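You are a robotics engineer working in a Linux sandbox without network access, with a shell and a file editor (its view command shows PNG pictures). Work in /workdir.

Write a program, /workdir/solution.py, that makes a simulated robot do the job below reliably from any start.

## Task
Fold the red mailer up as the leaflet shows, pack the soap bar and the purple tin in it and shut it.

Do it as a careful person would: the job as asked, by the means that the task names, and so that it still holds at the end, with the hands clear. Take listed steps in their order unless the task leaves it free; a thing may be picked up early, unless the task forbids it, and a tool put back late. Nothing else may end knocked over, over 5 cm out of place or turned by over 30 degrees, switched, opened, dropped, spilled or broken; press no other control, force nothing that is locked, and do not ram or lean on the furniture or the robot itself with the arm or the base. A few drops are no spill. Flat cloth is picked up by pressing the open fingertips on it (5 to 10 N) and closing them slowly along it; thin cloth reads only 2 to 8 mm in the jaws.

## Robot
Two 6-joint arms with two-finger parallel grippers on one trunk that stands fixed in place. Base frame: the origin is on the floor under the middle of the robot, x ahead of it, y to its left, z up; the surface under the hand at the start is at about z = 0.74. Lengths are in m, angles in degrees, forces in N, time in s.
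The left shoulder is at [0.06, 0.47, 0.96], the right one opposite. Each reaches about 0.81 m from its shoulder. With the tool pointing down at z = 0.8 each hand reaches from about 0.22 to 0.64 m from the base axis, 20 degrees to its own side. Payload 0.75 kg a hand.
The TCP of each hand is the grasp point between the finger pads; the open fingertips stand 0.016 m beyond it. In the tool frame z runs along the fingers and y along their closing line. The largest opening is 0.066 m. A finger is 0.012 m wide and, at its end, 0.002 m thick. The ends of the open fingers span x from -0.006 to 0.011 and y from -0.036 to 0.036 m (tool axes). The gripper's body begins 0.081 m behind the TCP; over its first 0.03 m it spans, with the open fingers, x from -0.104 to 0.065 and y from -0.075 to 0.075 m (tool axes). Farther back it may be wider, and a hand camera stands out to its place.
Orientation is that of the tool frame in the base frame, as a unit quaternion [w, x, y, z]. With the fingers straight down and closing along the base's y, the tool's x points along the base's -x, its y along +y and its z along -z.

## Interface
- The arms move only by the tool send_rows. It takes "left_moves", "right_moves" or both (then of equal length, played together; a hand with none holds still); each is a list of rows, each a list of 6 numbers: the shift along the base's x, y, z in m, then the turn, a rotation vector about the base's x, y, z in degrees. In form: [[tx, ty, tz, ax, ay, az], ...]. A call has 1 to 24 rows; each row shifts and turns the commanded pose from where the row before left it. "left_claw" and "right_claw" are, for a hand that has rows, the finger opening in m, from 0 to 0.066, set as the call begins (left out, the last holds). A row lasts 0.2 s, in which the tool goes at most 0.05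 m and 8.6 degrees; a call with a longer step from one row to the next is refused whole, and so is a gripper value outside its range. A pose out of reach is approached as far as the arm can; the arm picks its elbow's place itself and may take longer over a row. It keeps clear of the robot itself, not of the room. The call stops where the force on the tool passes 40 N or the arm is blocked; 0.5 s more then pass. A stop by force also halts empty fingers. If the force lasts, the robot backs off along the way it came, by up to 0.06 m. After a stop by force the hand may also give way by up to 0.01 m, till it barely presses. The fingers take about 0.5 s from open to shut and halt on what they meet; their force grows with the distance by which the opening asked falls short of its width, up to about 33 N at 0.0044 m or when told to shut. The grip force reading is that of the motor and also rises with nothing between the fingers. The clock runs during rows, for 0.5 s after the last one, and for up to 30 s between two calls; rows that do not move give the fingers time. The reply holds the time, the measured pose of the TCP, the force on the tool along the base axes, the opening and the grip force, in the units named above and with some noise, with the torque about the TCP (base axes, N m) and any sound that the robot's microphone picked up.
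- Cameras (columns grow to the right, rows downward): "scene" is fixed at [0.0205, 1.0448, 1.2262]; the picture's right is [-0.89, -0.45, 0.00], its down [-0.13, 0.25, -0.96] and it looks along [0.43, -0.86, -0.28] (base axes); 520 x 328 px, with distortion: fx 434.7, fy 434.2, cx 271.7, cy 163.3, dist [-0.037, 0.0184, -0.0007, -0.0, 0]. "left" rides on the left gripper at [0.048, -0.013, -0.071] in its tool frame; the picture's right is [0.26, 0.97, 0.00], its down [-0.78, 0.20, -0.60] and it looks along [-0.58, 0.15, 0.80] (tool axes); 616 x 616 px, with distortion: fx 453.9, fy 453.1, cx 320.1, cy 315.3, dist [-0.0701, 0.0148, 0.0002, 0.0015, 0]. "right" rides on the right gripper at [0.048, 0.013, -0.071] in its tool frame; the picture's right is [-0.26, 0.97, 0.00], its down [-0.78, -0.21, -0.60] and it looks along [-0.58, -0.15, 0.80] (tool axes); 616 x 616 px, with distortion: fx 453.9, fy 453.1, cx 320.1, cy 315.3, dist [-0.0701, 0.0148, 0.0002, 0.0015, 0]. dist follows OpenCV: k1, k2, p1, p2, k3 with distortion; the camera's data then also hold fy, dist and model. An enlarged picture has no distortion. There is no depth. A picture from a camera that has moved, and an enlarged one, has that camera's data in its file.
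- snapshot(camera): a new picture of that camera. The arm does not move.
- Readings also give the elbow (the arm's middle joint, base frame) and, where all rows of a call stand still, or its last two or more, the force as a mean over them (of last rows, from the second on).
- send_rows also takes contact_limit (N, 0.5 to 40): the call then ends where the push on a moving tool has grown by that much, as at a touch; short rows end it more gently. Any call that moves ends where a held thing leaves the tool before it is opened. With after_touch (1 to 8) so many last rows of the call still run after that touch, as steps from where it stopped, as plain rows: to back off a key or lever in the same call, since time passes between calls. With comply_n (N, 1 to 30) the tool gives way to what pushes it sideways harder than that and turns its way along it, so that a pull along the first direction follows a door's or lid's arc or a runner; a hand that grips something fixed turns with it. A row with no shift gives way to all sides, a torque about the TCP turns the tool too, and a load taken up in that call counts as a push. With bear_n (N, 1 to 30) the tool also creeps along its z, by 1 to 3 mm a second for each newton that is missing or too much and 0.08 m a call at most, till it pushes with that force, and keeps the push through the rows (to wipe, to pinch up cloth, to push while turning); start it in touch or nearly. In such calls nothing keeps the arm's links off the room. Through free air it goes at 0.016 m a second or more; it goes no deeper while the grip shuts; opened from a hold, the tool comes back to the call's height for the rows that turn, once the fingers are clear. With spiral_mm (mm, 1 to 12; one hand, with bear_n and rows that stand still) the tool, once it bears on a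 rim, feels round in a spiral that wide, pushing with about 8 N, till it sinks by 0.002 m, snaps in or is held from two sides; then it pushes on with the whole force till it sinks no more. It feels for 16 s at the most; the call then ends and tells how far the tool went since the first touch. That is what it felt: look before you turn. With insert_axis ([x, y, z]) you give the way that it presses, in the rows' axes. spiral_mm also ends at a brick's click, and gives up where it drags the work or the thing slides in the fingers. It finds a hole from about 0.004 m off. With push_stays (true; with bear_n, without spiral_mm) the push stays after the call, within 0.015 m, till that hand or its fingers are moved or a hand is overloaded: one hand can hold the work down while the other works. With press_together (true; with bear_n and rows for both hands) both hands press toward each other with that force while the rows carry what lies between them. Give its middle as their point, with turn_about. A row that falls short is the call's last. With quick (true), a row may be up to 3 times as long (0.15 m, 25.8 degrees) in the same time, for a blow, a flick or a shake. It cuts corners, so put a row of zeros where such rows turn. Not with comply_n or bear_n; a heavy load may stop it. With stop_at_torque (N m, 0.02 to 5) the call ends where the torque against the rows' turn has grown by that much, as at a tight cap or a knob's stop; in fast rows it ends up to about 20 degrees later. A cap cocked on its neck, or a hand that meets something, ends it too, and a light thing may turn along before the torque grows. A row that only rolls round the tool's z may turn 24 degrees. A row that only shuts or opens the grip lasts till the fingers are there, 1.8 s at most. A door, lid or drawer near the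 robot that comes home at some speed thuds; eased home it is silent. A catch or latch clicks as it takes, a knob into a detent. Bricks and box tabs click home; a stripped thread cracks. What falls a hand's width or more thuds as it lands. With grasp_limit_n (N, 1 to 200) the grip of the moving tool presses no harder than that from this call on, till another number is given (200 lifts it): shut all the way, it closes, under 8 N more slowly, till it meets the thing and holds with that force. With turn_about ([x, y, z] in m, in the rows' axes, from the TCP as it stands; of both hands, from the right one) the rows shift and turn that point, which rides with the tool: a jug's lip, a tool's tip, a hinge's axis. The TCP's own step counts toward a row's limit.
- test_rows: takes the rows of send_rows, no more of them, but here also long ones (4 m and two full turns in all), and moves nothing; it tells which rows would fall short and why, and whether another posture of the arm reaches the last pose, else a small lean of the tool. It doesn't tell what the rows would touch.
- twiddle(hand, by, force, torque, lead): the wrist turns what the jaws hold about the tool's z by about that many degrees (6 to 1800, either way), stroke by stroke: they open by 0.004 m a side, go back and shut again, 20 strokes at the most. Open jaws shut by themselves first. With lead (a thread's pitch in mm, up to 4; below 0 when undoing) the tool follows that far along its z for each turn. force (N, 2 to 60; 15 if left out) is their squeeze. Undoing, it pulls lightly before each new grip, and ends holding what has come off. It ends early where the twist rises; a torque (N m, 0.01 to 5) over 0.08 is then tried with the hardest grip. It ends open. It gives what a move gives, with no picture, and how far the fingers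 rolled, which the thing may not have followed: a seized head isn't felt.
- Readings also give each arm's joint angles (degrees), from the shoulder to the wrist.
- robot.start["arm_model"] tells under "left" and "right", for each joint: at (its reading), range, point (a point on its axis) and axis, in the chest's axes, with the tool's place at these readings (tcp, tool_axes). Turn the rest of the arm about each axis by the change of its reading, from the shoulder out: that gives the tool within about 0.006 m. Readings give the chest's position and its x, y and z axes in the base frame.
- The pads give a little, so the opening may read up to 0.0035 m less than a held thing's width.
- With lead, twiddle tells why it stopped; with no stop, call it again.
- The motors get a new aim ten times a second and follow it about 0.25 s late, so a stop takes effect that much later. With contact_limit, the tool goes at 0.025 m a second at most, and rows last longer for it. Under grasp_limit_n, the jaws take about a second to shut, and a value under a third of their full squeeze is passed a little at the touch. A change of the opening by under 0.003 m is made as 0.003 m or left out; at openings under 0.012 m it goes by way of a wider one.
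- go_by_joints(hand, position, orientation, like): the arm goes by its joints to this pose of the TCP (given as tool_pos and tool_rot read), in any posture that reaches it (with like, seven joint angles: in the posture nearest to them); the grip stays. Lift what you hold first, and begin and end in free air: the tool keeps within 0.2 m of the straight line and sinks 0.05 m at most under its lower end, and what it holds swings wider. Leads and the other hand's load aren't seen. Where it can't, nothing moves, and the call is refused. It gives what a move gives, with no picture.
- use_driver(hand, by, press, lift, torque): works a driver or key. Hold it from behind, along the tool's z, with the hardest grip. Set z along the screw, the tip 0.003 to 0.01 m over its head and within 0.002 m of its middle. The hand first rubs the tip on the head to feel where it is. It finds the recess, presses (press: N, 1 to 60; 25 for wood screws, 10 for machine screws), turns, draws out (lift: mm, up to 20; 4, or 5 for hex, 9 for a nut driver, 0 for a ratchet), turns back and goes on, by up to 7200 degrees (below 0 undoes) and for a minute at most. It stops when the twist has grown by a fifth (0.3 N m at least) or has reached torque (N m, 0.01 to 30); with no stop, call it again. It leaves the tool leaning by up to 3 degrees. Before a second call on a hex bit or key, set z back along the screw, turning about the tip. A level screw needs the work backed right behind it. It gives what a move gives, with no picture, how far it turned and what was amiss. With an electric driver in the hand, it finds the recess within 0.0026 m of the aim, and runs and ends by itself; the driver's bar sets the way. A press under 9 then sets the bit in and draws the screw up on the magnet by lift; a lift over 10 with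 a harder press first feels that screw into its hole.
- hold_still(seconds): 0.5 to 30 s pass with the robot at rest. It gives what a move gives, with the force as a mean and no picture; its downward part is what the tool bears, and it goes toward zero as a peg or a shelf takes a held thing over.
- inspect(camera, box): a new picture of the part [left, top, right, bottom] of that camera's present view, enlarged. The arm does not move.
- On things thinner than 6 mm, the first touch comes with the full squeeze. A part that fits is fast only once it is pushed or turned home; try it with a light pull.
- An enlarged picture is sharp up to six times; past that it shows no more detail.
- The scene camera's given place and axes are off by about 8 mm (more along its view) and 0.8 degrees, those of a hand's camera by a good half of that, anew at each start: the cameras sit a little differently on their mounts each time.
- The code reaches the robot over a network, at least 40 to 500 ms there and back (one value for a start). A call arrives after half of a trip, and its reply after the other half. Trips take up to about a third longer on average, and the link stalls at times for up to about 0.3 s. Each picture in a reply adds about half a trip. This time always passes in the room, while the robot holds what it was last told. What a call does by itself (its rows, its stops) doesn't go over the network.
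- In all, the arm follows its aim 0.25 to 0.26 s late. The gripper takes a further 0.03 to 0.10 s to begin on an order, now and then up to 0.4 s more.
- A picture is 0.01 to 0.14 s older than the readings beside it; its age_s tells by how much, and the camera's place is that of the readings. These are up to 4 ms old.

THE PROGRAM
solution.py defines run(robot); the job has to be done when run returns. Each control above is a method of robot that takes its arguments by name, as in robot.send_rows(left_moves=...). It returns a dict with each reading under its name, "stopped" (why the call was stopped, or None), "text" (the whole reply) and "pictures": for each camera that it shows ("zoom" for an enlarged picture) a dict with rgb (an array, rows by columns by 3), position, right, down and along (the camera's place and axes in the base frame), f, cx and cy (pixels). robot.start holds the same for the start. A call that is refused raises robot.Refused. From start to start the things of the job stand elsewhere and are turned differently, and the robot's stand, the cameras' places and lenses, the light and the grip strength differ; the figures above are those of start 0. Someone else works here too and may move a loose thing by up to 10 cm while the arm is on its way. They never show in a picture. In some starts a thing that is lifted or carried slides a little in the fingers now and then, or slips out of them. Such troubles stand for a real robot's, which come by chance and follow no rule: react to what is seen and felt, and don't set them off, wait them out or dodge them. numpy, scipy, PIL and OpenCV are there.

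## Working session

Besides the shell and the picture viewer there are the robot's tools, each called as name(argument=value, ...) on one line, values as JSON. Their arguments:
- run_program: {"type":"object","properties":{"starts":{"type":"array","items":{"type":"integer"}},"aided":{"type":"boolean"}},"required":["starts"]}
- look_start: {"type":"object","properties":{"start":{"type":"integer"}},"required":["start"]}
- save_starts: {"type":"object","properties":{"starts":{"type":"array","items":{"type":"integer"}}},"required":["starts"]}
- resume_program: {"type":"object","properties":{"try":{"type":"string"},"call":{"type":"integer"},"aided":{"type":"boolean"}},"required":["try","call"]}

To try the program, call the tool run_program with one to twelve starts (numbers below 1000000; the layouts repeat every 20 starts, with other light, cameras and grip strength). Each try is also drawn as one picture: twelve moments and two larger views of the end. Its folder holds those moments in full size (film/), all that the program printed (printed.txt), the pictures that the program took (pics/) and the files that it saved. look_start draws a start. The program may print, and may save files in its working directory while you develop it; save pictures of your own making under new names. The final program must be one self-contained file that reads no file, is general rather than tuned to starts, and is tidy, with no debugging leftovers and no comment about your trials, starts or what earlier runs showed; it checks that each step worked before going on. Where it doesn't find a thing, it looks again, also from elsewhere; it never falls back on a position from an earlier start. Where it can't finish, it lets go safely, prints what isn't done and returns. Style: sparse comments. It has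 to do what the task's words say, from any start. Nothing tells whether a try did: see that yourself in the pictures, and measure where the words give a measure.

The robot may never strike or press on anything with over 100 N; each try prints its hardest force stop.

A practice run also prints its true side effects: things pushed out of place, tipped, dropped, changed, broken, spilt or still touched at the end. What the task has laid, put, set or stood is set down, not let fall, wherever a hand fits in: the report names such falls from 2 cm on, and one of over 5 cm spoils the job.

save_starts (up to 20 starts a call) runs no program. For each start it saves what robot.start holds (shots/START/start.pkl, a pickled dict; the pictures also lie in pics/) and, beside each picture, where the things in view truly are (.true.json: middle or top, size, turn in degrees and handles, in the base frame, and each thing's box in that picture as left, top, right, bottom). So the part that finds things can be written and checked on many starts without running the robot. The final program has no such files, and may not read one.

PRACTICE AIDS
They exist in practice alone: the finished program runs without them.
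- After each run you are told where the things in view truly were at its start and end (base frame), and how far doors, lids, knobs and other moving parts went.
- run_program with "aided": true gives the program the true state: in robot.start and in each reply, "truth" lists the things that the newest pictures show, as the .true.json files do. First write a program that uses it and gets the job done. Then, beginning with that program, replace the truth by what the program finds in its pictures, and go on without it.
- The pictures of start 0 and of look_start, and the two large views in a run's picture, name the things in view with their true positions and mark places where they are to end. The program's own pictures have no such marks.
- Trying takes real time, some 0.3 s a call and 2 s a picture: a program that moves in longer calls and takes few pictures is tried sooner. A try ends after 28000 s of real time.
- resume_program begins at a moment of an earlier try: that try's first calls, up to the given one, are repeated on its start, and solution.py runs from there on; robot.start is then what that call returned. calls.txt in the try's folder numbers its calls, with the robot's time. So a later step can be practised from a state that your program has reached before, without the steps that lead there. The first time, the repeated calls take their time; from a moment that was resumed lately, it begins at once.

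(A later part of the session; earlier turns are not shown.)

```bash
cd /workdir && cat dev/job.py
```

```text
OPEN = 0.066
UP = np.array([0.0, 0.0, 1.0])


def finger(R, way, opening=OPEN):
    """Place along the closing line of the finger that lies toward `way`."""
    return np.sign(R[:, 1] @ way) * opening / 2


def heel(R, way=UP):
    """How far a fingertip's corner stands out from its middle, along `way`."""
    return 0.0065 * abs(R[:, 0] @ way) + 0.002 * abs(R[:, 1] @ way)


def astride(a, b, along, look):
    """Pose and opening that put the fingertips at `a` and `b`, pointing about `along`."""
    y = unit(b - a)
    z = unit(along - y * (along @ y))
    x = np.cross(y, z)
    return at_tip(aim(z, x * np.sign(x @ look)), (a + b) / 2), np.linalg.norm(b - a)


def turned(keys, t):
    """Orientation at `t` between the (t, R) pairs of `keys`."""
    s = np.interp(t, [k[0] for k in keys], np.arange(len(keys)))
    i = min(int(s), len(keys) - 2)
    return blend(pose(keys[i][1]), pose(keys[i + 1][1]), s - i)[:3, :3]


class Job:
    def __init__(self, robot):
        self.robot = robot
        self.arms = Arms(robot)
        self.left, self.right = self.arms.hands
        self.box = Mailer(flat_pose(0.37, 0, 0, 0.74))

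    def go(self, paths, **how):
        self.arms.move(paths, free=True, **how)
        show(self, 'go', list(paths))
        self.arms.settle(list(paths))

    def travel(self, paths, **how):
        paths = {h: h.route(p if isinstance(p, list) else [p]) for h, p in paths.items()}
        self.arms.move(paths, free=True, **dict(dict(speed=0.22), **how))

    def other(self, hand):
        return self.right if hand is self.left else self.left

    def parked(self, hand):
        return pose(aim(leaning(-hand.sign * 90, 10), heading(-hand.sign * 90)), (0.34, hand.sign * 0.26, 0.93))

    def park(self, *hands, **how):
        self.travel({h: self.parked(h) for h in hands or self.arms.hands}, **how)

    def bear(self, hand, goal, push, y=0.0, rounds=1):
        """Go to `goal` pushing, then take the place where the fingertip stopped as the goal."""
        self.arms.move({hand: goal}, push={hand: push}, speed=0.04, rest=1)
        for _ in range(rounds):
            way = unit(push)
            self.arms.move({hand: shifted(hand.goal, way * (hand.miss(y) @ way))}, speed=0.04, rest=1)

    def hold(self, hand, u, v, R, force=16):
        spot = at_tip(R, self.box.at(u, v, BOARD) + UP * heel(R))
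        self.travel({hand: shifted(spot, UP * 0.012 - R[:, 2] * 0.08)}, grip={hand: 0})
        self.go({hand: shifted(spot, UP * 0.008)})
        self.bear(hand, spot, -UP * force)

    def let_go(self, hand):
        up = shifted(hand.goal, UP * 0.012)
        self.arms.move({hand: up}, push={hand: (0, 0, 0)}, speed=0.05)
        self.travel({hand: shifted(up, -up[:3, 2] * 0.08)})

    def press(self, hand, way, force, within=1.5):
        """Trim the push until the force that the arm reads along `way` is right."""
        for _ in range(5):
            short = force + hand.force @ way
            if abs(short) < within:
                return
            self.arms.move({}, push={hand: hand.push + way * short * 0.5}, rest=2)

    def prise(self, hand, edge, R, stops, force, stay):
        """Take a flat flap up by friction on its cut edge; edge(a) gives the edge and the way it faces at angle a."""
        arms, holder = self.arms, self.other(hand)
        point, out = edge(0)
        y = finger(R, out)
        start = at_tip(R, point + out * 0.006 - UP * BOARD / 2000, y)
        self.travel({hand: shifted(start, UP * 0.06)}, grip={hand: OPEN})
        self.go({hand: shifted(start, UP * 0.006)})
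        note(self, 'over')
        self.bear(hand, start, -UP * 10, y)
        near(self, 'down', hand, y)
        level, held = hand.tip(y)[2], holder.push
        arms.move({hand: shifted(hand.goal, -out * 0.007 - UP * 0.001)}, speed=0.02, rest=1,
                  push={hand: -out * (force + 2) - UP * 8, holder: held + out * (force - 8)})
        near(self, 'in', hand, y)
        for first, last in zip((0,) + stops, stops):
            path = []
            for a in np.linspace(first, last, 4)[1:]:
                p, way = edge(a)
                path.append(at_tip(R, p - way * 0.002 + UP * (level - point[2]), y))
            lift = np.cross(way, np.cross(UP, out))
            arms.move({hand: path}, push={hand: -way * force + lift * 2}, speed=0.03)
            hand.catch_up(y, lift)
            near(self, 'at %d' % last, hand, y, last == stops[-1], **{k: v * last for k, v in self.expect.items()})
        arms.wait(stay)
        state(self)
        hand.trim = np.zeros(3)
        arms.move({hand: shifted(hand.goal, way * 0.008)}, push={hand: (0, 0, 0), holder: held}, speed=0.05)
        note(self, 'off', **{k: v * last * .4 for k, v in self.expect.items()})

    def swing(self, hand, place, stops, y=0.0, push=None, speed=0.05):
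        """Follow place(a) through the angles of `stops`."""
        for first, last in zip(stops, stops[1:]):
            path = [place(a) for a in np.linspace(first, last, int(abs(last - first) / 6) + 2)[1:]]
            self.arms.move({hand: path}, push={hand: push(last)} if push else None, speed=speed)
            hand.catch_up(y, unit(apply(path[-1], TIP + (0, y, 0)) - apply(path[-2], TIP + (0, y, 0))))
            near(self, 'at %d' % last, hand, y, last == stops[-1], **{k: v * last for k, v in self.expect.items()})

    def bottom_out(self, hand, goal, wall, y, facing=155, forces=(8, 14)):
        """Press a wall over against its stop and let the crease creep."""
        for force in forces:
            self.arms.move({hand: goal}, push={hand: unit(self.box.frame(wall, {wall: facing})[:3, 2]) * force}, speed=0.03, rest=1)
            near(self, 'hard', hand, y)
        self.arms.wait(12)

    def withdraw(self, hand, way, far=0.05):
        hand.trim = np.zeros(3)
        self.arms.move({hand: shifted(hand.goal, way)}, push={hand: (0, 0, 0)}, speed=0.06)
        self.travel({hand: shifted(hand.goal, -hand.goal[:3, 2] * far)})

    def edge(self, panel, u, v, out, angles):
        def place(a):
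            T = self.box.frame(panel, angles(a))
            return apply(T, np.array([u, v, BOARD / 2]) / 1000), T[:3, :3] @ (out[0], out[1], 0)
        return place

    def look(self):
        state(self, take=True)

    def front(self):
        box, hand = self.box, self.right
        self.hold(self.left, 28, 50, box.tool(-130, 39, 23), 23)
        edge = self.edge('front', -108.5, 26, (-1, 0), lambda a: {'front': a})
        self.expect = {'F': 1}
        self.prise(hand, edge, box.tool(0, 7, 90), (6, 16, 28, 42), 14, 3)
        keys = [(10, box.tool(35, 16, 92)), (70, box.tool(60, 12, 70)), (140, box.tool(70, 22, 65))]
        y = finger(keys[0][1], box.way(-1, 0, 0))

        def place(a):
            R, A = turned(keys, a), {'front': a}
            low = box.at(-108.5, -22, 0, 'front', A)
            low = low + R[:, 2] * min(0.014, low[2] - box.at(0, 0, 4)[2])
            return at_tip(R, low + (box.at(-96, -22, -1, 'front', A) - low) * np.interp(a, (65, 95), (0, 1)), y)

        def push(a):
            axes = box.frame('front', {'front': a})[:3, :3]
            return axes[:, 0] * np.interp(a, (50, 80), (4, 0)) + axes[:, 2] * (1 + a / 45)
        self.press(self.left, -UP, 24)
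        self.go({hand: [shifted(hand.goal, box.way(-0.008, 0, 0)), shifted(place(12), box.way(-0.004, 0, 0))]})
        near(self, 'down', hand, y)
        self.arms.move({hand: place(12)}, push={hand: push(0) * 0.7}, speed=0.03)
        near(self, 'under', hand, y)
        self.swing(hand, place, (12, 30, 50, 70, 95, 120, 135, 142), y, push)
        self.bottom_out(hand, place(148), 'front', y)
        state(self)
        self.withdraw(hand, UP * 0.03 + box.way(-0.02, 0, 0))
        note(self, 'off', True, F=85)
        self.let_go(self.left)

    def start_wing(self):
        box = self.box
        self.hold(self.left, 160, 40, box.tool(-70, 36, 4))
        edge = self.edge('right wing', 162, -122, (0, -1), lambda a: {'right wing': a})
        self.expect = {'rW': 1}
        self.prise(self.right, edge, box.tool(90, 8, 0), (7, 20, 35, 52), 9, 3)
        self.withdraw(self.right, UP * 0.005)
        self.let_go(self.left)

    def on_wing(self, hand, angles, skew, u=163, v=98):
        """Pose with the fingers astride the lid wing, pointing at its crease."""
        wing = hand.side + ' wing'
        R = self.box.frame(wing, angles)[:3, :3] @ rot(UP, -hand.sign * skew) @ aim((0, -hand.sign, 0), (-1, 0, 0))
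        return at_tip(R, self.box.at(u, hand.sign * v, BOARD / 2, wing, angles))

    def lift_back(self):
        """Raise the back wall and the lid by the right wing."""
        box, hand = self.box, self.right
        self.hold(self.left, -14, 8, box.tool(-53, 19, 177))

        def place(a):
            return self.on_wing(hand, {'back': a, 'right wing': np.interp(a, (15, 60, 97), (38, 24, 18))}, 14, 170)
        R = self.on_wing(hand, {'back': 0, 'right wing': 35}, 14)[:3, :3]
        y = finger(R, -UP)
        start = at_tip(R, box.at(170, -130, 6), y)
        self.travel({hand: shifted(start, UP * 0.05)}, grip={hand: OPEN})
        self.go({hand: start})
        note(self, 'beside', True)
        self.arms.move({hand: at_tip(R, box.at(170, -101, 6), y)}, speed=0.04)
        near(self, 'under', hand, y, True, rW=30)
        for opening in (0.044, 0.022):
            self.arms.move({hand: blend(hand.goal, place(8), 0.4)}, grip={hand: opening}, speed=0.04)
        self.arms.move({hand: place(8)}, grip={hand: 0}, speed=0.04, rest=3)
        near(self, 'pinched', hand, 0, True, B=8, rW=38)
        self.expect = {'B': 1}
        self.swing(hand, place, (8, 25, 50, 75, 97), 0, lambda a: box.frame('back', {'back': a})[:3, 2] * a / 40)
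        self.arms.wait(6)
        state(self)
        hand.trim = np.zeros(3)
        self.arms.move({hand: [place(80), place(57)]}, push={hand: (0, 0, 0)}, speed=0.1)
        note(self, 'back', B=57, rW=26)
        self.arms.move({}, grip={hand: 0.025}, rest=2)
        self.travel({hand: shifted(hand.goal, -hand.goal[:3, 2] * 0.05)})
        note(self, 'off', True)
        self.let_go(self.left)

    def fold_back(self):
        box, hand = self.box, self.right
        self.hold(self.left, -17, 127, box.tool(-85, 38, 120), 20)
        keys = [(50, box.tool(111, 67, 98)), (110, box.tool(140, 50, 138))]
        y = 0.0

        def place(a):
            return at_tip(turned(keys, a), box.at(np.interp(a, (130, 142), (126, 108)), np.interp(a, (50, 95), (-68, -62)), -4, 'lid', {'back': a}), y)
        start = place(44)
        self.travel({hand: shifted(start, -start[:3, 2] * 0.08)}, grip={hand: 0})
        self.go({hand: start})
        note(self, 'beside', True)
        self.expect = {'B': 1}
        self.swing(hand, place, (44, 75, 100, 118, 130, 136, 142), y, lambda a: box.frame('back', {'back': a})[:3, 2] * a / 45)
        self.bottom_out(hand, place(147), 'back', y, 170, (6, 10))
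        state(self)
        hand.trim = np.zeros(3)
        self.arms.move({hand: [place(a) for a in (130, 115, 100, 85, 72)]}, push={hand: (0, 0, 0)})
        note(self, 'back', B=85)
        self.withdraw(hand, box.way(0, -0.01, 0), 0.07)
        note(self, 'off', True)
        self.let_go(self.left)

    def ears(self, hand):
        box, s, holder = self.box, hand.sign, self.other(hand)
        self.hold(holder, 0, -s * 118, box.tool(s * 90, 30, 0))
        for end, first, last in ((1, (-105, 47, -100), (-79, 59, -57)), (-1, (-92, 43, -20), (-99, 51, 20))):
            ear = '%s %s ear' % (hand.side, 'back' if end > 0 else 'front')
            keys = [(a, box.tool(s * toward, tilt, s * look)) for a, (toward, tilt, look) in ((0, first), (148, last))]

            def place(a):
                # Bearing low and rising keeps the wall from leaning in, which would jam the ear on the floor.
                angles = {ear: a, HINGES[ear][0]: np.interp(a, (0, 70), (80, 70))}
                return at_tip(turned(keys, a), box.at(end * np.interp(a, (60, 120), (72, 77)), s * 123, -4, ear, angles))
            start = shifted(place(0), box.way(end * 0.028, 0, 0.003))
            self.travel({hand: shifted(start, -start[:3, 2] * 0.07)}, grip={hand: 0})
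            self.go({hand: start})
            note(self, 'beside')
            self.expect = {SHORT[ear]: 1}
            self.swing(hand, place, (0, 45, 90, 120, 140, 152), 0, lambda a: box.frame(ear, {ear: a})[:3, 2] * a / 90)
            self.arms.wait(8)
            state(self)
            hand.trim = np.zeros(3)
            self.arms.move({hand: [place(a) for a in (135, 120, 105, 90, 75)]}, push={hand: (0, 0, 0)})
            self.withdraw(hand, box.way(0, s * 0.01, 0), 0.09)
            note(self, 'off', True, **{SHORT[ear]: 88})
        self.let_go(holder)

    def stand_walls(self):
        """Folding the ears lets both walls sag; stand them up again, and bend the right wing straight."""
        box, hand = self.box, self.right
        self.hold(self.left, -17, 127, box.tool(-85, 38, 120))

        def place(a):
            return at_tip(box.tool(62, 18, 72), box.at(-101, -30, -3, 'front', {'front': a}))
        start = place(56)
        self.travel({hand: shifted(start, -start[:3, 2] * 0.08)}, grip={hand: 0})
        self.go({hand: start})
        note(self, 'beside')
        self.expect = {'F': 1}
        self.swing(hand, place, (56, 85, 95), 0, lambda a: box.frame('front', {'front': a})[:3, 2] * a / 30)
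        self.arms.wait(2)
        hand.trim = np.zeros(3)
        self.arms.move({hand: [place(84), place(70)]}, push={hand: (0, 0, 0)})
        note(self, 'back', F=85)
        self.withdraw(hand, box.way(0, -0.01, 0), 0.08)

        def place(a, wing):
            return self.on_wing(hand, {'back': a, 'right wing': wing}, 18, 168)
        start = place(box.angle['back'], box.angle['right wing'] - 6)
        self.travel({hand: shifted(start, -start[:3, 2] * 0.06)}, grip={hand: OPEN})
        self.go({hand: start})
        note(self, 'astride', True)
        self.arms.move({}, grip={hand: 0}, rest=3)
        self.arms.move({hand: [place(88, 10), place(92, -10), place(94, -24)]}, speed=0.05)
        near(self, 'bent', hand, 0, True, B=94, rW=-24)
        self.arms.wait(5)
        self.arms.move({hand: place(87, 0)}, speed=0.05)
        near(self, 'eased', hand, 0, False, B=86, rW=0)
        self.arms.move({}, grip={hand: 0.025}, rest=2)
        self.travel({hand: shifted(hand.goal, -hand.goal[:3, 2] * 0.05)})
        note(self, 'off', True)
        self.let_go(self.left)

    def jaws(self, s, lower, upper, u=-1):
        """Pose and opening that put the two fingertips at these (v, w) beside the side wall `s`."""
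        box = self.box
        a, b = box.at(u, s * lower[0], lower[1]), box.at(u, s * upper[0], upper[1])
        tilt = np.degrees(np.arctan2(upper[1] - lower[1], lower[0] - upper[0]))
        R = box.tool(-s * 90, tilt, 0)
        pitch = np.interp(tilt, (0, 12, 34), (22, 17, 0)) * np.sign(np.cross(R[:, 1], R[:, 2]) @ box.way(1, 0, 0))
        return at_tip(rot(R[:, 1], pitch) @ R, (a + b) / 2), np.linalg.norm(a - b)

    def lift_side(self, hand):
        s, side, box = hand.sign, hand.side + ' ', self.box
        self.hold(self.other(hand), -9, -s * 22, box.tool(s * 45, 16, -s * 89))
        edge = self.edge(side + 'inner', -10, s * 202.5, (0, s), lambda a: {side + 'inner': a})
        self.expect = {side[0] + 'I': 1}
        self.prise(hand, edge, box.tool(-s * 90, 7, 0), (7, 20, 40, 62), 9, 2)
        self.withdraw(hand, UP * 0.005 + box.way(0, s * 0.015, 0), 0.02)
        keys = [(20, box.tool(-s * 90, 50, 0)), (90, box.tool(-s * 90, 48, 0))]
        y = s * np.sign(keys[0][1][:, 1] @ box.way(0, 1, 0)) * OPEN / 2
        start = at_tip(keys[0][1], box.at(-10, s * 203, 6), y)
        self.travel({hand: [shifted(hand.goal, box.way(0, s * 0.03, 0)), shifted(start, box.way(0, s * 0.01, 0.03))]})
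        self.go({hand: start})
        note(self, 'beside', True)
        self.arms.move({hand: at_tip(keys[0][1], box.at(-10, s * 160, 8), y)}, push={hand: box.way(0, -s * 1, 0)}, speed=0.04)
        near(self, 'wedge', hand, y, True, **{side[0] + 'O': 10, side[0] + 'I': 30})

        def place(a):
            return at_tip(turned(keys, a), box.at(-10, s * 163, -1, side + 'inner', {side + 'outer': a, side + 'top': 4, side + 'inner': 29}), y)
        self.expect = {side[0] + 'O': 1}
        self.swing(hand, place, (2, 18, 50, 80, 94), y, lambda a: box.frame(side + 'outer', {side + 'outer': a})[:3, 2] * a / 45)
        self.arms.wait(5)
        state(self)
        hand.trim = np.zeros(3)
        self.arms.move({hand: [place(70), place(45)]}, push={hand: (0, 0, 0)})
        note(self, 'back', **{side[0] + 'O': 50})
        self.withdraw(hand, box.way(0, s * 0.01, 0), 0.09)
        note(self, 'off', True)

    def roll_side(self, hand):
        s, side, box, arms = hand.sign, hand.side + ' ', self.box, self.arms
        # Angles of the three creases, how far out the upper finger bears, and where the lower one is.
        keys = np.array([(40, 0, 25, 10, 165, 22), (92, 3, 28, 10, 100, 36), (92, 45, 32, 10, 93, 35), (92, 88, 35, 10, 91, 34),
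                         (90, 90, 48, 24, 91, 32), (90, 88, 62, 36, 91, 22), (90, 88, 66, 47, 91, 12)], float)

        def place(t):
            outer, top, inner, far, v, w = (np.interp(t, range(len(keys)), column) for column in keys.T)
            angles = {side + 'outer': outer, side + 'top': top, side + 'inner': inner}
            upper = apply(inv(box.place), box.at(0, s * (150 + far), 0, side + 'inner', angles)) * 1000
            return self.jaws(s, (v, w), (s * upper[1], upper[2])), box.frame(side + 'inner', angles)[:3, 2], angles
        (start, opening), _, _ = place(0)
        clicks = arms.clicks
        self.travel({hand: shifted(start, box.way(0, s * 0.03, 0.03))}, grip={hand: opening})
        self.go({hand: start})
        note(self, 'open', True)
        for t in (0.5, 1, 1.5, 2, 2.5, 3, 3.5, 4, 4.5, 5, 6):
            (goal, opening), way, angles = place(t)
            arms.move({hand: goal}, grip={hand: opening}, push={hand: way * np.interp(t, (0, 1, 1.5, 3, 4, 5), (1, 3, 6, 6, 3, 0)) * (np.abs(UP) if t > 2.7 else 1)}, speed=0.05)
            hand.catch_up(0, gain=0.5)
            near(self, 'roll %.1f' % t, hand, 0, t in (1, 2, 3, 4, 5), **{SHORT[k]: a for k, a in angles.items()})
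            if t == 3:
                self.let_go(self.other(hand))
                self.park(self.other(hand))
                near(self, 'alone', hand)
        hand.trim = np.zeros(3)
        for opening in (0.022, 0.016, 0.011, 0):
            arms.move({hand: self.jaws(s, (90, 14), (90 - max(opening * 1000, 10), 14))[0]}, grip={hand: opening}, rest=2)
            near(self, 'pinch', hand, 0, opening == 0, **{side[0] + 'T': 90, side[0] + 'I': 90})
        for limit, down in ((8, 14), (5, 14), (3, 14)):
            arms.move({hand: shifted(hand.goal, -UP * 0.003)}, grip={hand: 0}, push={hand: -UP * down}, rest=3, grasp_limit_n=limit)
            near(self, 'ease %d' % limit, hand, 0, True)
            if arms.clicks > clicks:
                break
        hand.trim = np.zeros(3)
        arms.move({}, grip={hand: 0.025}, push={hand: (0, 0, 0)}, rest=3, grasp_limit_n=200)
        near(self, 'open', hand, 0, True)
        self.travel({hand: [shifted(hand.goal, box.way(0, 0, 0.03)), shifted(hand.goal, box.way(-0.018, 0, 0.07))]})
        note(self, 'off', True)

    def pack(self, hand, item):
        box, arms, s = self.box, self.arms, hand.sign
        centre, length = item
        out = unit((centre - hand.chain.point[0]) * (1, 1, 0))
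        length = length * np.sign(length @ out)
        R = aim(length * np.tan(np.radians(17)) - UP, -length)
        for lean in range(0, 40, 3):
            grasp = at_tip(rot(length, lean * np.sign(np.cross(length, -UP) @ out)) @ R, centre - UP * 0.002)
            if np.linalg.norm(grasp[:3, 3] - 0.205 * grasp[:3, 2] - hand.chain.point[0]) < 0.56:
                break
        log('lean', lean)
        self.travel({hand: shifted(grasp, -grasp[:3, 2] * 0.05)}, grip={hand: OPEN})
        self.go({hand: grasp})
        note(self, 'astride', True)
        arms.move({}, grip={hand: 0}, rest=5, grasp_limit_n=14)
        note(self, 'held')
        down = at_tip(box.tool(0, 17, 180), box.at(5, s * 27, BOARD + 7))
        self.travel({hand: [shifted(grasp, -grasp[:3, 2] * 0.1), shifted(down, box.way(-0.01, s * 0.26, 0.12)), shifted(down, box.way(-0.02, s * 0.12, 0.1)), shifted(down, box.way(-0.016, 0, 0.08))]}, speed=0.15)
        self.go({hand: shifted(down, box.way(-0.012, 0, 0.04))})
        self.go({hand: shifted(down, UP * 0.006)}, speed=0.06)
        note(self, 'low', True)
        arms.move({hand: down}, push={hand: -UP * 5}, speed=0.03, rest=1)
        note(self, 'down')
        arms.move({}, grip={hand: 0.049}, push={hand: (0, 0, 0)}, rest=3, grasp_limit_n=200)
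        self.travel({hand: [shifted(down, box.way(-0.01, 0, 0.03)), shifted(down, box.way(-0.025, 0, 0.1))]})
        note(self, 'off', True)

    def clamp(self, hand):
        """Hold the box by a finished side wall."""
        spot = at_tip(self.box.tool(0, 18, 180), self.box.at(-27, hand.sign * 85, 44))
        self.travel({hand: shifted(spot, -spot[:3, 2] * 0.06)}, grip={hand: 0.03})
        self.go({hand: spot})
        self.arms.move({}, grip={hand: 0}, rest=3)
        note(self, 'clamp')

    def unclamp(self, hand):
        self.arms.move({}, grip={hand: 0.026}, rest=2)
        self.travel({hand: shifted(hand.goal, -hand.goal[:3, 2] * 0.06)})

    def crease(self, hand, flap, spot, axes, peak):
        """Pinch a flap of the lid and twist it about its crease."""
        box, arms = self.box, self.arms

        def place(a):
            angles = {flap: a, 'lid': -a / 18}
            return at_tip(box.frame(flap, angles)[:3, :3] @ axes, box.at(*spot, BOARD / 2, flap, angles))
        start = place(box.angle[flap])
        self.travel({hand: shifted(start, -start[:3, 2] * 0.06)}, grip={hand: OPEN})
        self.go({hand: start})
        note(self, 'astride', True)
        arms.move({}, grip={hand: 0}, rest=3)
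        self.expect = {SHORT[flap]: 1}
        self.swing(hand, place, np.linspace(box.angle[flap], peak, 4))
        arms.wait(8)
        state(self)
        hand.trim = np.zeros(3)
        arms.move({hand: [place(peak * t) for t in (0.85, 0.7, 0.58)]})
        note(self, 'back', **{SHORT[flap]: peak * .58})
        arms.move({}, grip={hand: 0.025}, rest=2)
        self.travel({hand: shifted(hand.goal, -hand.goal[:3, 2] * 0.06)})
        note(self, 'off', True)

    def crease_tuck(self, hand):
        self.crease(hand, 'tuck', (242, hand.sign * 54), aim(heading(-hand.sign * 106), (-1, 0, 0)), 100)

    def crease_wing(self, hand):
        self.crease(hand, hand.side + ' wing', (176, hand.sign * 107), aim(heading(-hand.sign * 143), (1, 0, 0)), 85)

    def overfold(self, hand, flap, spot, along, look, stops):
        """One finger sweeps a flap of the lid over; past square the other one backs the lid, and they squeeze."""
        box, arms = self.box, self.arms
        lid = box.frame('lid', {'lid': -3})

        def place(a):
            front = box.at(*spot, 0, flap, {flap: a, 'lid': -3})
            depth = apply(inv(lid), front)[2] if a > 92 else 0.038
            return astride(front - lid[:3, 2] * depth, front, lid[:3, :3] @ along, lid[:3, :3] @ look)
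        stops = (box.angle[flap] - 32,) + stops
        start, opening = place(stops[0])
        self.travel({hand: shifted(start, -start[:3, 2] * 0.07)}, grip={hand: opening})
        self.go({hand: start})
        note(self, 'behind', True)
        for first, last in zip(stops, stops[1:]):
            arms.move({hand: [place(a)[0] for a in np.linspace(first, last, 4)[1:]]}, grip={hand: place(last)[1]}, speed=0.04)
            hand.catch_up(gain=0.6)
            near(self, 'at %d' % last, hand, 0, last in (90, stops[-1]), **{SHORT[flap]: last})
        arms.wait(10)
        state(self)
        hand.trim = np.zeros(3)
        for a in np.array([0.87, 0.7, 0.5]) * stops[-1]:
            arms.move({hand: place(a)[0]}, grip={hand: place(a)[1]})
            near(self, 'back %d' % a, hand, 0, False, **{SHORT[flap]: max(a, stops[-1] * .6)})
        self.travel({hand: shifted(hand.goal, -hand.goal[:3, 2] * 0.06)})
        note(self, 'off', True)

    def fold_tuck(self, hand):
        self.overfold(hand, 'tuck', (251, hand.sign * 24), heading(180 + hand.sign * 34), (0, hand.sign, 0), (65, 90, 108, 125))

    def fold_wing(self, hand):
        self.overfold(hand, hand.side + ' wing', (172, hand.sign * 113), heading(-hand.sign * 102), (1, 0, 0), (65, 90, 110, 130, 143, 152))

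    def shut(self):
        box, arms, hand = self.box, self.arms, self.right
        stop = at_tip(box.tool(-64, 51, 40), box.at(-68, 44, 41))
        lane = [shifted(stop, box.way(-0.02, 0.08, 0.06)), shifted(stop, box.way(-0.012, 0, 0))]
        self.travel({self.left: lane}, grip={self.left: 0})
        self.go({self.left: stop})

        def place(a, tuck=None, opening=OPEN):
            behind = box.at(np.interp(a, (0, 50), (195, 186)), 8, -1, 'lid', {'lid': a})
            ahead = behind + box.way(-opening, 0, 0) if tuck is None else box.at(241, 8, -1, 'tuck', {'lid': a, 'tuck': tuck})
            return astride(behind, ahead, box.way(*leaning(90, 19)), box.way(0, 1, 0))
        start = place(box.angle['lid'] - 8)[0]
        self.travel({hand: shifted(start, UP * 0.04)}, grip={hand: OPEN})
        self.go({hand: start})
        note(self, 'behind', True)
        y = finger(start[:3, :3], box.way(1, 0, 0))
        self.expect = {'lid': 1}
        self.swing(hand, lambda a: place(a)[0], (box.angle['lid'] - 8, 15, 32, 42), y)
        goal, opening = place(46, 45)
        hand.trim = np.zeros(3)
        for width in np.linspace(OPEN, opening, 3):
            arms.move({hand: shifted(goal, -goal[:3, 1] * np.sign(y) * (width - opening) / 2)}, grip={hand: width}, speed=0.06)
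        near(self, 'astride', hand, 0, True, lid=46)
        for a, tuck in ((47, 70), (48, 90), (50, 108), (62, 108), (73, 106)):
            goal, opening = place(a, tuck)
            arms.move({hand: goal}, grip={hand: opening}, push={hand: -UP * max(a - 50, 0) / 12}, speed=0.04, rest=1)
            hand.catch_up(gain=0.6)
            near(self, 'guide %d' % a, hand, 0, True, lid=a, tuck=max(tuck, 74))
        y *= opening / OPEN
        arms.move({hand: [at_tip(blend(goal, start, t)[:3, :3], apply(place(73 + 7 * t, None, opening)[0], TIP + (0, y, 0)), y) for t in np.arange(1, 6) / 5]}, speed=0.06)
        near(self, 'upright', hand, y, True, lid=81)
        for a, force in ((87, 6), (92, 12)):
            arms.move({hand: place(a, None, opening)[0]}, push={hand: -UP * force}, speed=0.03, rest=1)
            near(self, 'shut', hand, y, True, lid=a, tuck=90)
        arms.wait(12)
        state(self)
        self.withdraw(hand, UP * 0.03)
        note(self, 'off', True)
        self.park(hand)
        self.travel({self.left: lane[::-1]})
        arms.wait(15)
        note(self, 'later', True)
```

```bash
cd /workdir && cat dev/eyes.py dev/table.py dev/x3.py dev/x1.py
```

```text
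TABLE = 0.74
ITEM = np.array([0.070, 0.042, 0.018])
CELL, AREA = 0.004, (0.16, 0.76, -0.56, 0.48)


def cells(points):
    """Column and row in the map of the table."""
    return (np.asarray(points)[..., :2] - (AREA[0], AREA[2])) / CELL


def patch(points, grow=0.0):
    """Map of the table with the convex hull of the points filled in."""
    area = np.zeros((round((AREA[3] - AREA[2]) / CELL), round((AREA[1] - AREA[0]) / CELL)), np.uint8)
    cv2.fillConvexPoly(area, cv2.convexHull(np.round(cells(points)).astype(np.int32)), 1)
    return grown(area, grow)


def grown(area, by):
    return cv2.distanceTransform((area == 0).astype(np.uint8), cv2.DIST_L2, 3) * CELL <= by


def block(size):
    return np.array([(x, y, z) for x in (-0.5, 0.5) for y in (-0.5, 0.5) for z in (0, 1)]) * size


def finger_hulls(opening, margin):
    for s in (1, -1):
        yield np.array([(x + np.sign(x) * margin, s * (opening * 500 + y + m), z)
                        for xs, ys, z in (((-4, 9), (0, 2.5), 16.5 + margin), ((-19, 23), (4, 23), -30), ((-25, 28), (6, 27), -60))
                        for x in xs for y, m in zip(ys, (-margin, margin))]) / 1000


class Shot(Picture):
    """A hand camera's picture, placed by the arm's calibration."""

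    def __init__(self, pic, hand):
        super().__init__(pic)
        self.hand, self.q, self.held = hand, hand.q.copy(), inv(hand.read) @ self.read
        self.locate()
        for hull in finger_hulls(hand.width, 2 if hand.mount[:3, 3].any() else 4):
            self.hide(apply(hand.pose(), hull))

    def tints(self):
        r, g, b = np.moveaxis(cv2.GaussianBlur(self.rgb.astype(np.float32), (0, 0), 1.0), -1, 0)
        light = r + g + b + 20
        return (b - r) / light, (2 * g - r - b) / light, light

    def colours(self):
        """Masks of the table and the two things, told by how their tints differ from the table's."""
        blue, green, light = self.tints()
        blue, green = blue - self.hand.tint[0], green - self.hand.tint[1]
        smooth = cv2.morphologyEx(light, cv2.MORPH_GRADIENT, np.ones((3, 3))) < 0.09 * light
        return {'table': (blue > -0.065) & (np.abs(green) < 0.05) & (light > 120) & smooth, 'dark': (light <= 120) & ~self.is_red,
                'soap bar': (blue < -0.07) & (green > -0.09) & (light > 230) & ~self.is_red,
                'purple tin': (green < -0.1) & (blue > -0.12) & (light > 70)}

    def plan(self, mask, z=TABLE):
        return self.from_above(mask * self.open, np.eye(4), AREA, CELL, z)

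    def locate(self):
        self.T = self.hand.chain.frames(self.q + self.hand.offset)[0] @ self.held @ self.hand.mount


def adjust(box, fits, hands):
    """Find the joints' offsets, the cameras' mounts and the blank's place that agree with all fitted views."""
    spread = np.r_[np.tile(np.r_[np.radians([3] * 6), [0.004] * 3, np.radians([0.5] * 3)], 2), 0.05, 0.05, 0.2]
    for _ in range(5):
        known = np.concatenate([np.r_[np.radians(h.offset), gap(np.eye(4), h.mount)] for h in hands] + [np.zeros(3)])
        A, b = np.diag(spread ** -2), -known / spread ** 2
        for shot, (seen, told) in fits.items():
            shot.locate()
            T, moves = shot.hand.chain.jacobian(shot.q + shot.hand.offset)
            moves[:3] += np.cross(moves[3:].T, shot.T[:3, 3] - T[:3, 3]).T
            J, k = np.zeros((6, 27)), 12 * hands.index(shot.hand)
            J[:, k:k + 6], J[:, k + 6:k + 12] = moves, np.kron(np.eye(2), shot.T[:3, :3])
            J[:2, 24:26], J[:, 26] = -np.eye(2), -np.r_[np.cross(UP, shot.T[:3, 3] - box.place[:3, 3]), UP]
            W = np.linalg.inv(2 * np.linalg.inv(told + np.eye(6)) + moves @ moves.T * 8e-7 + np.eye(6) * 6e-8)
            e = gap(shot.T, box.place @ seen)
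            W = W / np.sqrt(1 + e @ W @ e / 20)
            A, b = A + J.T @ W @ J, b + J.T @ W @ e
        step = np.linalg.solve(A, b)
        for h, d in zip(hands, step[:24].reshape(2, 12)):
            h.offset, h.mount = h.offset + np.degrees(d[:6]), moved(h.mount, d[6:])
        box.place = moved(box.place, np.r_[step[24:26], 0, 0, 0, step[26]])


def calibrate(box, shots, hands):
    """Calibrate the arms on their views of the flat blank; returns the views that fit."""
    fits = {}
    for shot in shots * 2:
        if shot in fits:
            continue
        shot.locate()
        if not any(other.hand is shot.hand for other in fits):
            there = Mailer(box.place)
            search(there, [shot], 0.025, 0)
            shot.T = box.place @ inv(there.place) @ shot.T
        told, share, count = refine(box, [shot], (36, 28, 20, 12, 8, 5, 3, 3), camera=(0.01, 3))
        if share > 0.5 and count > 60:
            fits[shot] = inv(box.place) @ shot.T, told[3:, 3:]
            adjust(box, fits, hands)
    for shot in shots:
        shot.locate()
    return list(fits)


def footprint(box, grow=0.0):
    return grown(sum(patch(apply(T, corners)) for T, corners in zip(box.frames(), SHAPE.corners)), grow)


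def learn_tint(box, shots, hand):
    ring = footprint(box, 0.06) & ~footprint(box, 0.015)
    seen = [[shot.plan(tint)[ring & (shot.plan(1) > 0.99)] for tint in shot.tints()[:2]] for shot in shots if shot.hand is hand]
    hand.tint = [np.percentile(np.concatenate(values), 60) for values in zip(*seen)]


def share_of_views(shots, colour, z):
    masks = [shot.colours() for shot in shots]
    return sum(shot.plan(m[colour], z) for shot, m in zip(shots, masks)) / np.maximum(sum(shot.plan(~m['dark'], z) for shot, m in zip(shots, masks)), 0.5)


def find_item(shots, name, within, z=TABLE):
    """Pose of the soap or the tin, looked for in the part `within` of the table's map; None if it is not there."""
    votes = []
    for shot in shots:
        masks = shot.colours()
        own = cv2.morphologyEx(masks[name].astype(np.uint8), cv2.MORPH_CLOSE, np.ones((7, 7))) > 0
        votes.append(np.where(own, 1, np.where(masks['table'] | shot.is_red, -1, -0.1)) * shot.open)

    def cover(place, size=ITEM):
        corners, score, area, whole = apply(flat_pose(*place, z), block(size)), 0, 1e-6, 0
        for shot, vote in zip(shots, votes):
            depth = apply(inv(shot.T), corners)[:, 2].min()
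            px = cv2.convexHull(shot.project(corners).astype(np.float32))[:, 0]
            low, high = np.maximum(px.min(0).astype(int), 0), np.minimum(px.max(0).astype(int) + 2, vote.shape[::-1])
            if depth > 0.04 and (high > low).all():
                inside = cv2.fillConvexPoly(np.zeros((high - low)[::-1], np.uint8), np.round((px - low) * 16).astype(np.int32), 1, shift=4) > 0
                window = np.s_[low[1]:high[1], low[0]:high[0]]
                shown = shot.open[window][inside].sum()
                score, area, whole = score + vote[window][inside].sum(), area + shown, max(whole, shown / cv2.contourArea(px))
        return score, area, whole

    seen = share_of_views(shots, name, z + 0.014).astype(np.float32)
    blob = (2 * cv2.GaussianBlur(seen, (0, 0), 0.014 / CELL) - 2 * cv2.GaussianBlur(seen, (0, 0), 0.04 / CELL)) * within
    found = []
    for _ in range(3):
        row, column = np.unravel_index(blob.argmax(), blob.shape)
        if blob[row, column] < 0.3:
            break
        cv2.circle(blob, (int(column), int(row)), int(0.05 / CELL), 0, -1)
        place = max((np.array([AREA[0] + column * CELL, AREA[2] + row * CELL, yaw]) for yaw in range(0, 180, 15)), key=lambda p: cover(p)[0])
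        for step in np.repeat([0.006, 0.003, 0.0015, 0.0007], 3):
            tries = place + np.vstack([np.zeros(3), np.eye(3), -np.eye(3)]) * (step, step, step * 1500)
            place = max(tries, key=lambda p: cover(p)[0])
        (score, area, whole), (wide, more, _) = cover(place), cover(place, ITEM + (0.024, 0.024, 0))
        if whole > 0.8 and score > 0.55 * area and wide - score < -0.2 * (more - area):
            found.append((score / area - (wide - score) / (more - area), flat_pose(*place, z)))
    return max(found, key=lambda f: f[0])[1] if found else None


ITEMS = ('soap bar', 'purple tin')
PLATFORM = 0.165
WORK = (0.365, 0.0, -7.0)
# Around the mailer: where fingertips press on the table, and where the hands pass low over it.
PRESSED = np.array([(-124, 30, 0), (-121, -26, 0), (-10, 220, 0), (-10, -220, 0)]) / 1000
SWEPT = [np.array([(u, v, 0) for u, v in zone]) / 1000
         for zone in ([(-110, 130), (-45, 285), (50, 285), (120, 245), (190, 150), (190, 0)],
                      [(-110, -130), (-45, -285), (50, -285), (242, -250), (242, 0)])]


def distance_to(area):
    return (cv2.distanceTransform((~area).astype(np.uint8), cv2.DIST_L2, 5) - cv2.distanceTransform(area.astype(np.uint8), cv2.DIST_L2, 5)) * CELL


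def read_map(values, points):
    at = cells(points)
    return ndimage.map_coordinates(values, [at[..., 1], at[..., 0]], order=1, mode='nearest')


def without_specks(area, size):
    return cv2.morphologyEx(area.astype(np.uint8), cv2.MORPH_OPEN, np.ones((size, size))) > 0


def item_patch(place, grow):
    return patch(apply(place, block(ITEM)), grow)


class Table:
    """What stands where on the table, and where there is room to work."""

    def __init__(self, box, shots):
        parts, _ = ndimage.label(without_specks(share_of_views(shots, 'table', TABLE) > 0.5, 3) | footprint(box, 0.008))
        rows, columns = np.nonzero((parts == np.bincount(parts[parts > 0]).argmax()) & ~footprint(box, 0.008))
        top = patch(np.c_[columns, rows] * CELL + (AREA[0], AREA[2]))
        self.inland = -distance_to(top)
        self.items = {name: find_item(shots, name, self.inland > 0.01) for name in ITEMS}
        loose = footprint(box, 0.012)
        for place in self.items.values():
            if place is not None:
                loose |= item_patch(place, 0.014)
                for shot in shots:
                    shot.hide(apply(place, block(ITEM + 0.004)))
        blocked = without_specks((share_of_views(shots, 'table', TABLE) < 0.7) & (self.inland > 0.008) & ~loose, 2)
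        self.room = distance_to(ndimage.binary_fill_holes(blocked))
        self.work = self.work_place()

    def work_place(self):
        tuck = SHAPE.corners[PANELS.index('tuck')]
        low = np.vstack([np.linspace(zone[k], zone[k + 1], 8) for zone in SWEPT for k in (1, 2)])

        def cost(place):
            short = np.r_[0.002 - read_map(self.inland, apply(place, PRESSED)), 0.014 - read_map(self.room, apply(place, tuck)),
                          (0.02 - read_map(self.room, apply(place, low))) / 2]
            return 20 * (np.maximum(short, 0) ** 2).sum() + ((place[:2, 3] - WORK[:2]) ** 2).sum()
        return min((flat_pose(WORK[0] + x, WORK[1] + y, WORK[2], TABLE)
                    for x in np.arange(-0.012, 0.036, 0.002) for y in np.arange(-0.04, 0.05, 0.004)), key=cost)

    def way_to_work(self, box):
        """Places of the mailer on its way to the work place, swerving round what stands near."""
        middle, turn = np.array([0.04, 0, 0]), wrap(yaw_of(self.work) - yaw_of(box.place))
        first, last = apply(box.place, middle), apply(self.work, middle)
        corners = apply(inv(box.place), np.vstack([apply(T, c) for T, c in zip(box.frames(), SHAPE.corners)]))

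        def way(swerve):
            return [pose(None, first + (last - first) * t + swerve * np.sin(np.pi * t)) @ flat_pose(0, 0, yaw_of(box.place) + turn * t) @ pose(None, -middle)
                    for t in np.linspace(0, 1, 25)]

        def cost(swerve):
            points = np.vstack([apply(place, corners) for place in way(swerve)])
            short = np.r_[0.02 - read_map(self.room, points), PLATFORM + 0.015 - points[:, 0], (-0.008 - read_map(self.inland, points)) * (points[:, 0] > 0.28)]
            return 5 * (np.maximum(short, 0) ** 2).sum() + swerve @ swerve
        return way(min((np.array([x, y, 0]) for x in np.arange(-3, 4) * 0.015 for y in np.arange(-3, 4) * 0.015), key=cost))

    def needed(self, box, way):
        """The part of the table that has to be clear for sliding and folding the mailer."""
        corners = [apply(inv(box.place) @ T, c) for T, c in zip(box.frames(), SHAPE.corners)]
        area = sum(patch(apply(place, c)).astype(int) for place in way for c in corners)
        return grown(area, 0.012) | patch(apply(self.work, SWEPT[0])) | patch(apply(self.work, SWEPT[1]))

    def resting_places(self, needed, side):
        """Places where a thing could wait, the best first."""
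        clear = distance_to(needed)
        rim = np.array([(x, y, 0) for x in (-0.5, 0, 0.5) for y in (-0.5, 0.5)]) * ITEM
        jaws = np.array([(x, y, 0) for x in (-0.012, 0.012) for y in (-0.042, 0.042)])
        spots = np.stack(np.meshgrid(np.arange(0.4, 0.64, 0.008), side * np.arange(0.13, 0.42, 0.008), [TABLE]), -1).reshape(-1, 1, 3)
        places = []
        for yaw in range(0, 180, 30):
            body, fingers = spots + rim @ rot(UP, yaw).T, spots + jaws @ rot(UP, yaw).T
            spare = np.hstack([read_map(clear, body), read_map(self.inland, body), read_map(self.room, body) - 0.012, read_map(self.room, fingers)]).min(1)
            cost = np.linalg.norm(spots[:, 0, :2] - (0.56, side * 0.25), axis=1) + 10 * np.maximum(0.016 - spare, 0)
            places += [(c, *spot[0, :2], yaw) for c, spot in zip(cost, spots)]
        return [flat_pose(x, y, yaw, TABLE) for _, x, y, yaw in sorted(places)[:60]]

    def headroom(self, points):
        """How far points of a hand stay from what stands on the table; things at the back are tall and lean away."""
        height = points[:, 2] - TABLE
        foot = points - np.outer(height, (0.35, 0, 0))
        return min(np.maximum(read_map(self.room, points), height - 0.03).min(), np.maximum(read_map(self.room, foot), 0.63 - foot[:, 0]).min())

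# tip x, y, z, lean toward, tilt, look (left hand; mirrored for the right)
LOOKS = [(0.30, 0.27, 1.0, -60, 0, -60), (0.33, 0.22, 0.99, 0, 0, 10), (0.40, 0.16, 0.84, -110, 35, 30), (0.38, 0.2, 0.85, -90, 45, 0), (0.30, 0.15, 0.83, 0, 8, -25),
         (0.36, 0.19, 0.82, -80, 25, -75), (0.38, 0.17, 0.87, 90, 15, -90), (0.47, 0.17, 0.85, -90, 30, -140), (0.45, 0.13, 0.85, 0, 18, -175), (0.44, 0.17, 0.9, -90, 40, -150),
         (0.40, 0.2, 0.92, -90, 0, -90), (0.34, 0.26, 0.93, -90, 10, -90)]
def run(robot):
    global JOB
    JOB = job = Job(robot); L, R = job.arms.hands
    out = []
    job.travel({h: pose(aim((0, 0, -1), heading(-h.sign * 45)), (0.3, h.sign * 0.33, 1.0)) for h in (L, R)}, speed=.15)
    for x, y, z, toward, tilt, look in LOOKS:
        job.travel({h: at_tip(aim(leaning(h.sign * toward, tilt), heading(h.sign * look)), (x, h.sign * y, z)) for h in (L, R)}, rest=1)
        if DRY: note(job, 'v %s' % look); continue
        for h in (L, R):
            r = robot.snapshot(camera=h.side)
            out.append(dict(side=h.side, pic=r['pictures'][h.side], q=h.q.copy(), read=h.read.copy(), truth=r['truth'], sense=h.sense.copy()))
    if not DRY:
        r = robot.snapshot(camera='scene'); out.append(dict(side='scene', pic=r['pictures']['scene'], truth=r['truth']))
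        pickle.dump((robot.start, out), open('views.pkl', 'wb'))


def run(robot):
    global JOB
    JOB = job = Job(robot); L, R = job.arms.hands
    L.offset[:] = [0.4, 0.4, 0.1, -0.9, -0.9, 0.8]; R.offset[:] = [0.8, -0.4, 1.3, -1.1, -3.2, 2.2]
    for h in (L, R): h.goal = h.pose()
    job.walls = 0
    job.box.place = flat_pose(0.3629, 0.002, -7.263, 0.74)
    def begin():
        job.travel({h: pose(aim((0, 0, -1), heading(-h.sign * 45)), (0.3, h.sign * 0.33, 1.0)) for h in (L, R)}, speed=.15)
        job.park(); note(job, 'parked')
    def S(f, *a): return lambda: (f(*a), job.park(), job.look())
    stages(job, [begin, S(job.front), S(job.start_wing), S(job.lift_back), S(job.fold_back), S(job.ears, R), S(job.ears, L),
        S(job.stand_walls), lambda: job.lift_side(L), S(job.roll_side, L), lambda: job.lift_side(R), S(job.roll_side, R),
        S(job.pack, L, (np.array([0.655, 0.265, 0.749]), heading(-63))), S(job.pack, R, (np.array([0.62, -0.215, 0.749]), heading(115))),
        lambda: (DRY and setattr(job.box, "place", flat_pose(.376, -.005, -6, .74)), job.clamp(L), job.look(), job.crease_tuck(R), job.look()), lambda: (job.crease_wing(R), job.look()), S(lambda: (job.fold_wing(R), job.unclamp(L))),
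        S(lambda: (job.clamp(R), job.look(), job.crease_wing(L), job.look(), job.fold_wing(L), job.unclamp(R))), S(lambda: (job.clamp(R), job.look(), job.fold_tuck(L), job.unclamp(R))), S(job.shut),
    ])
    note(job, "end", True)
```

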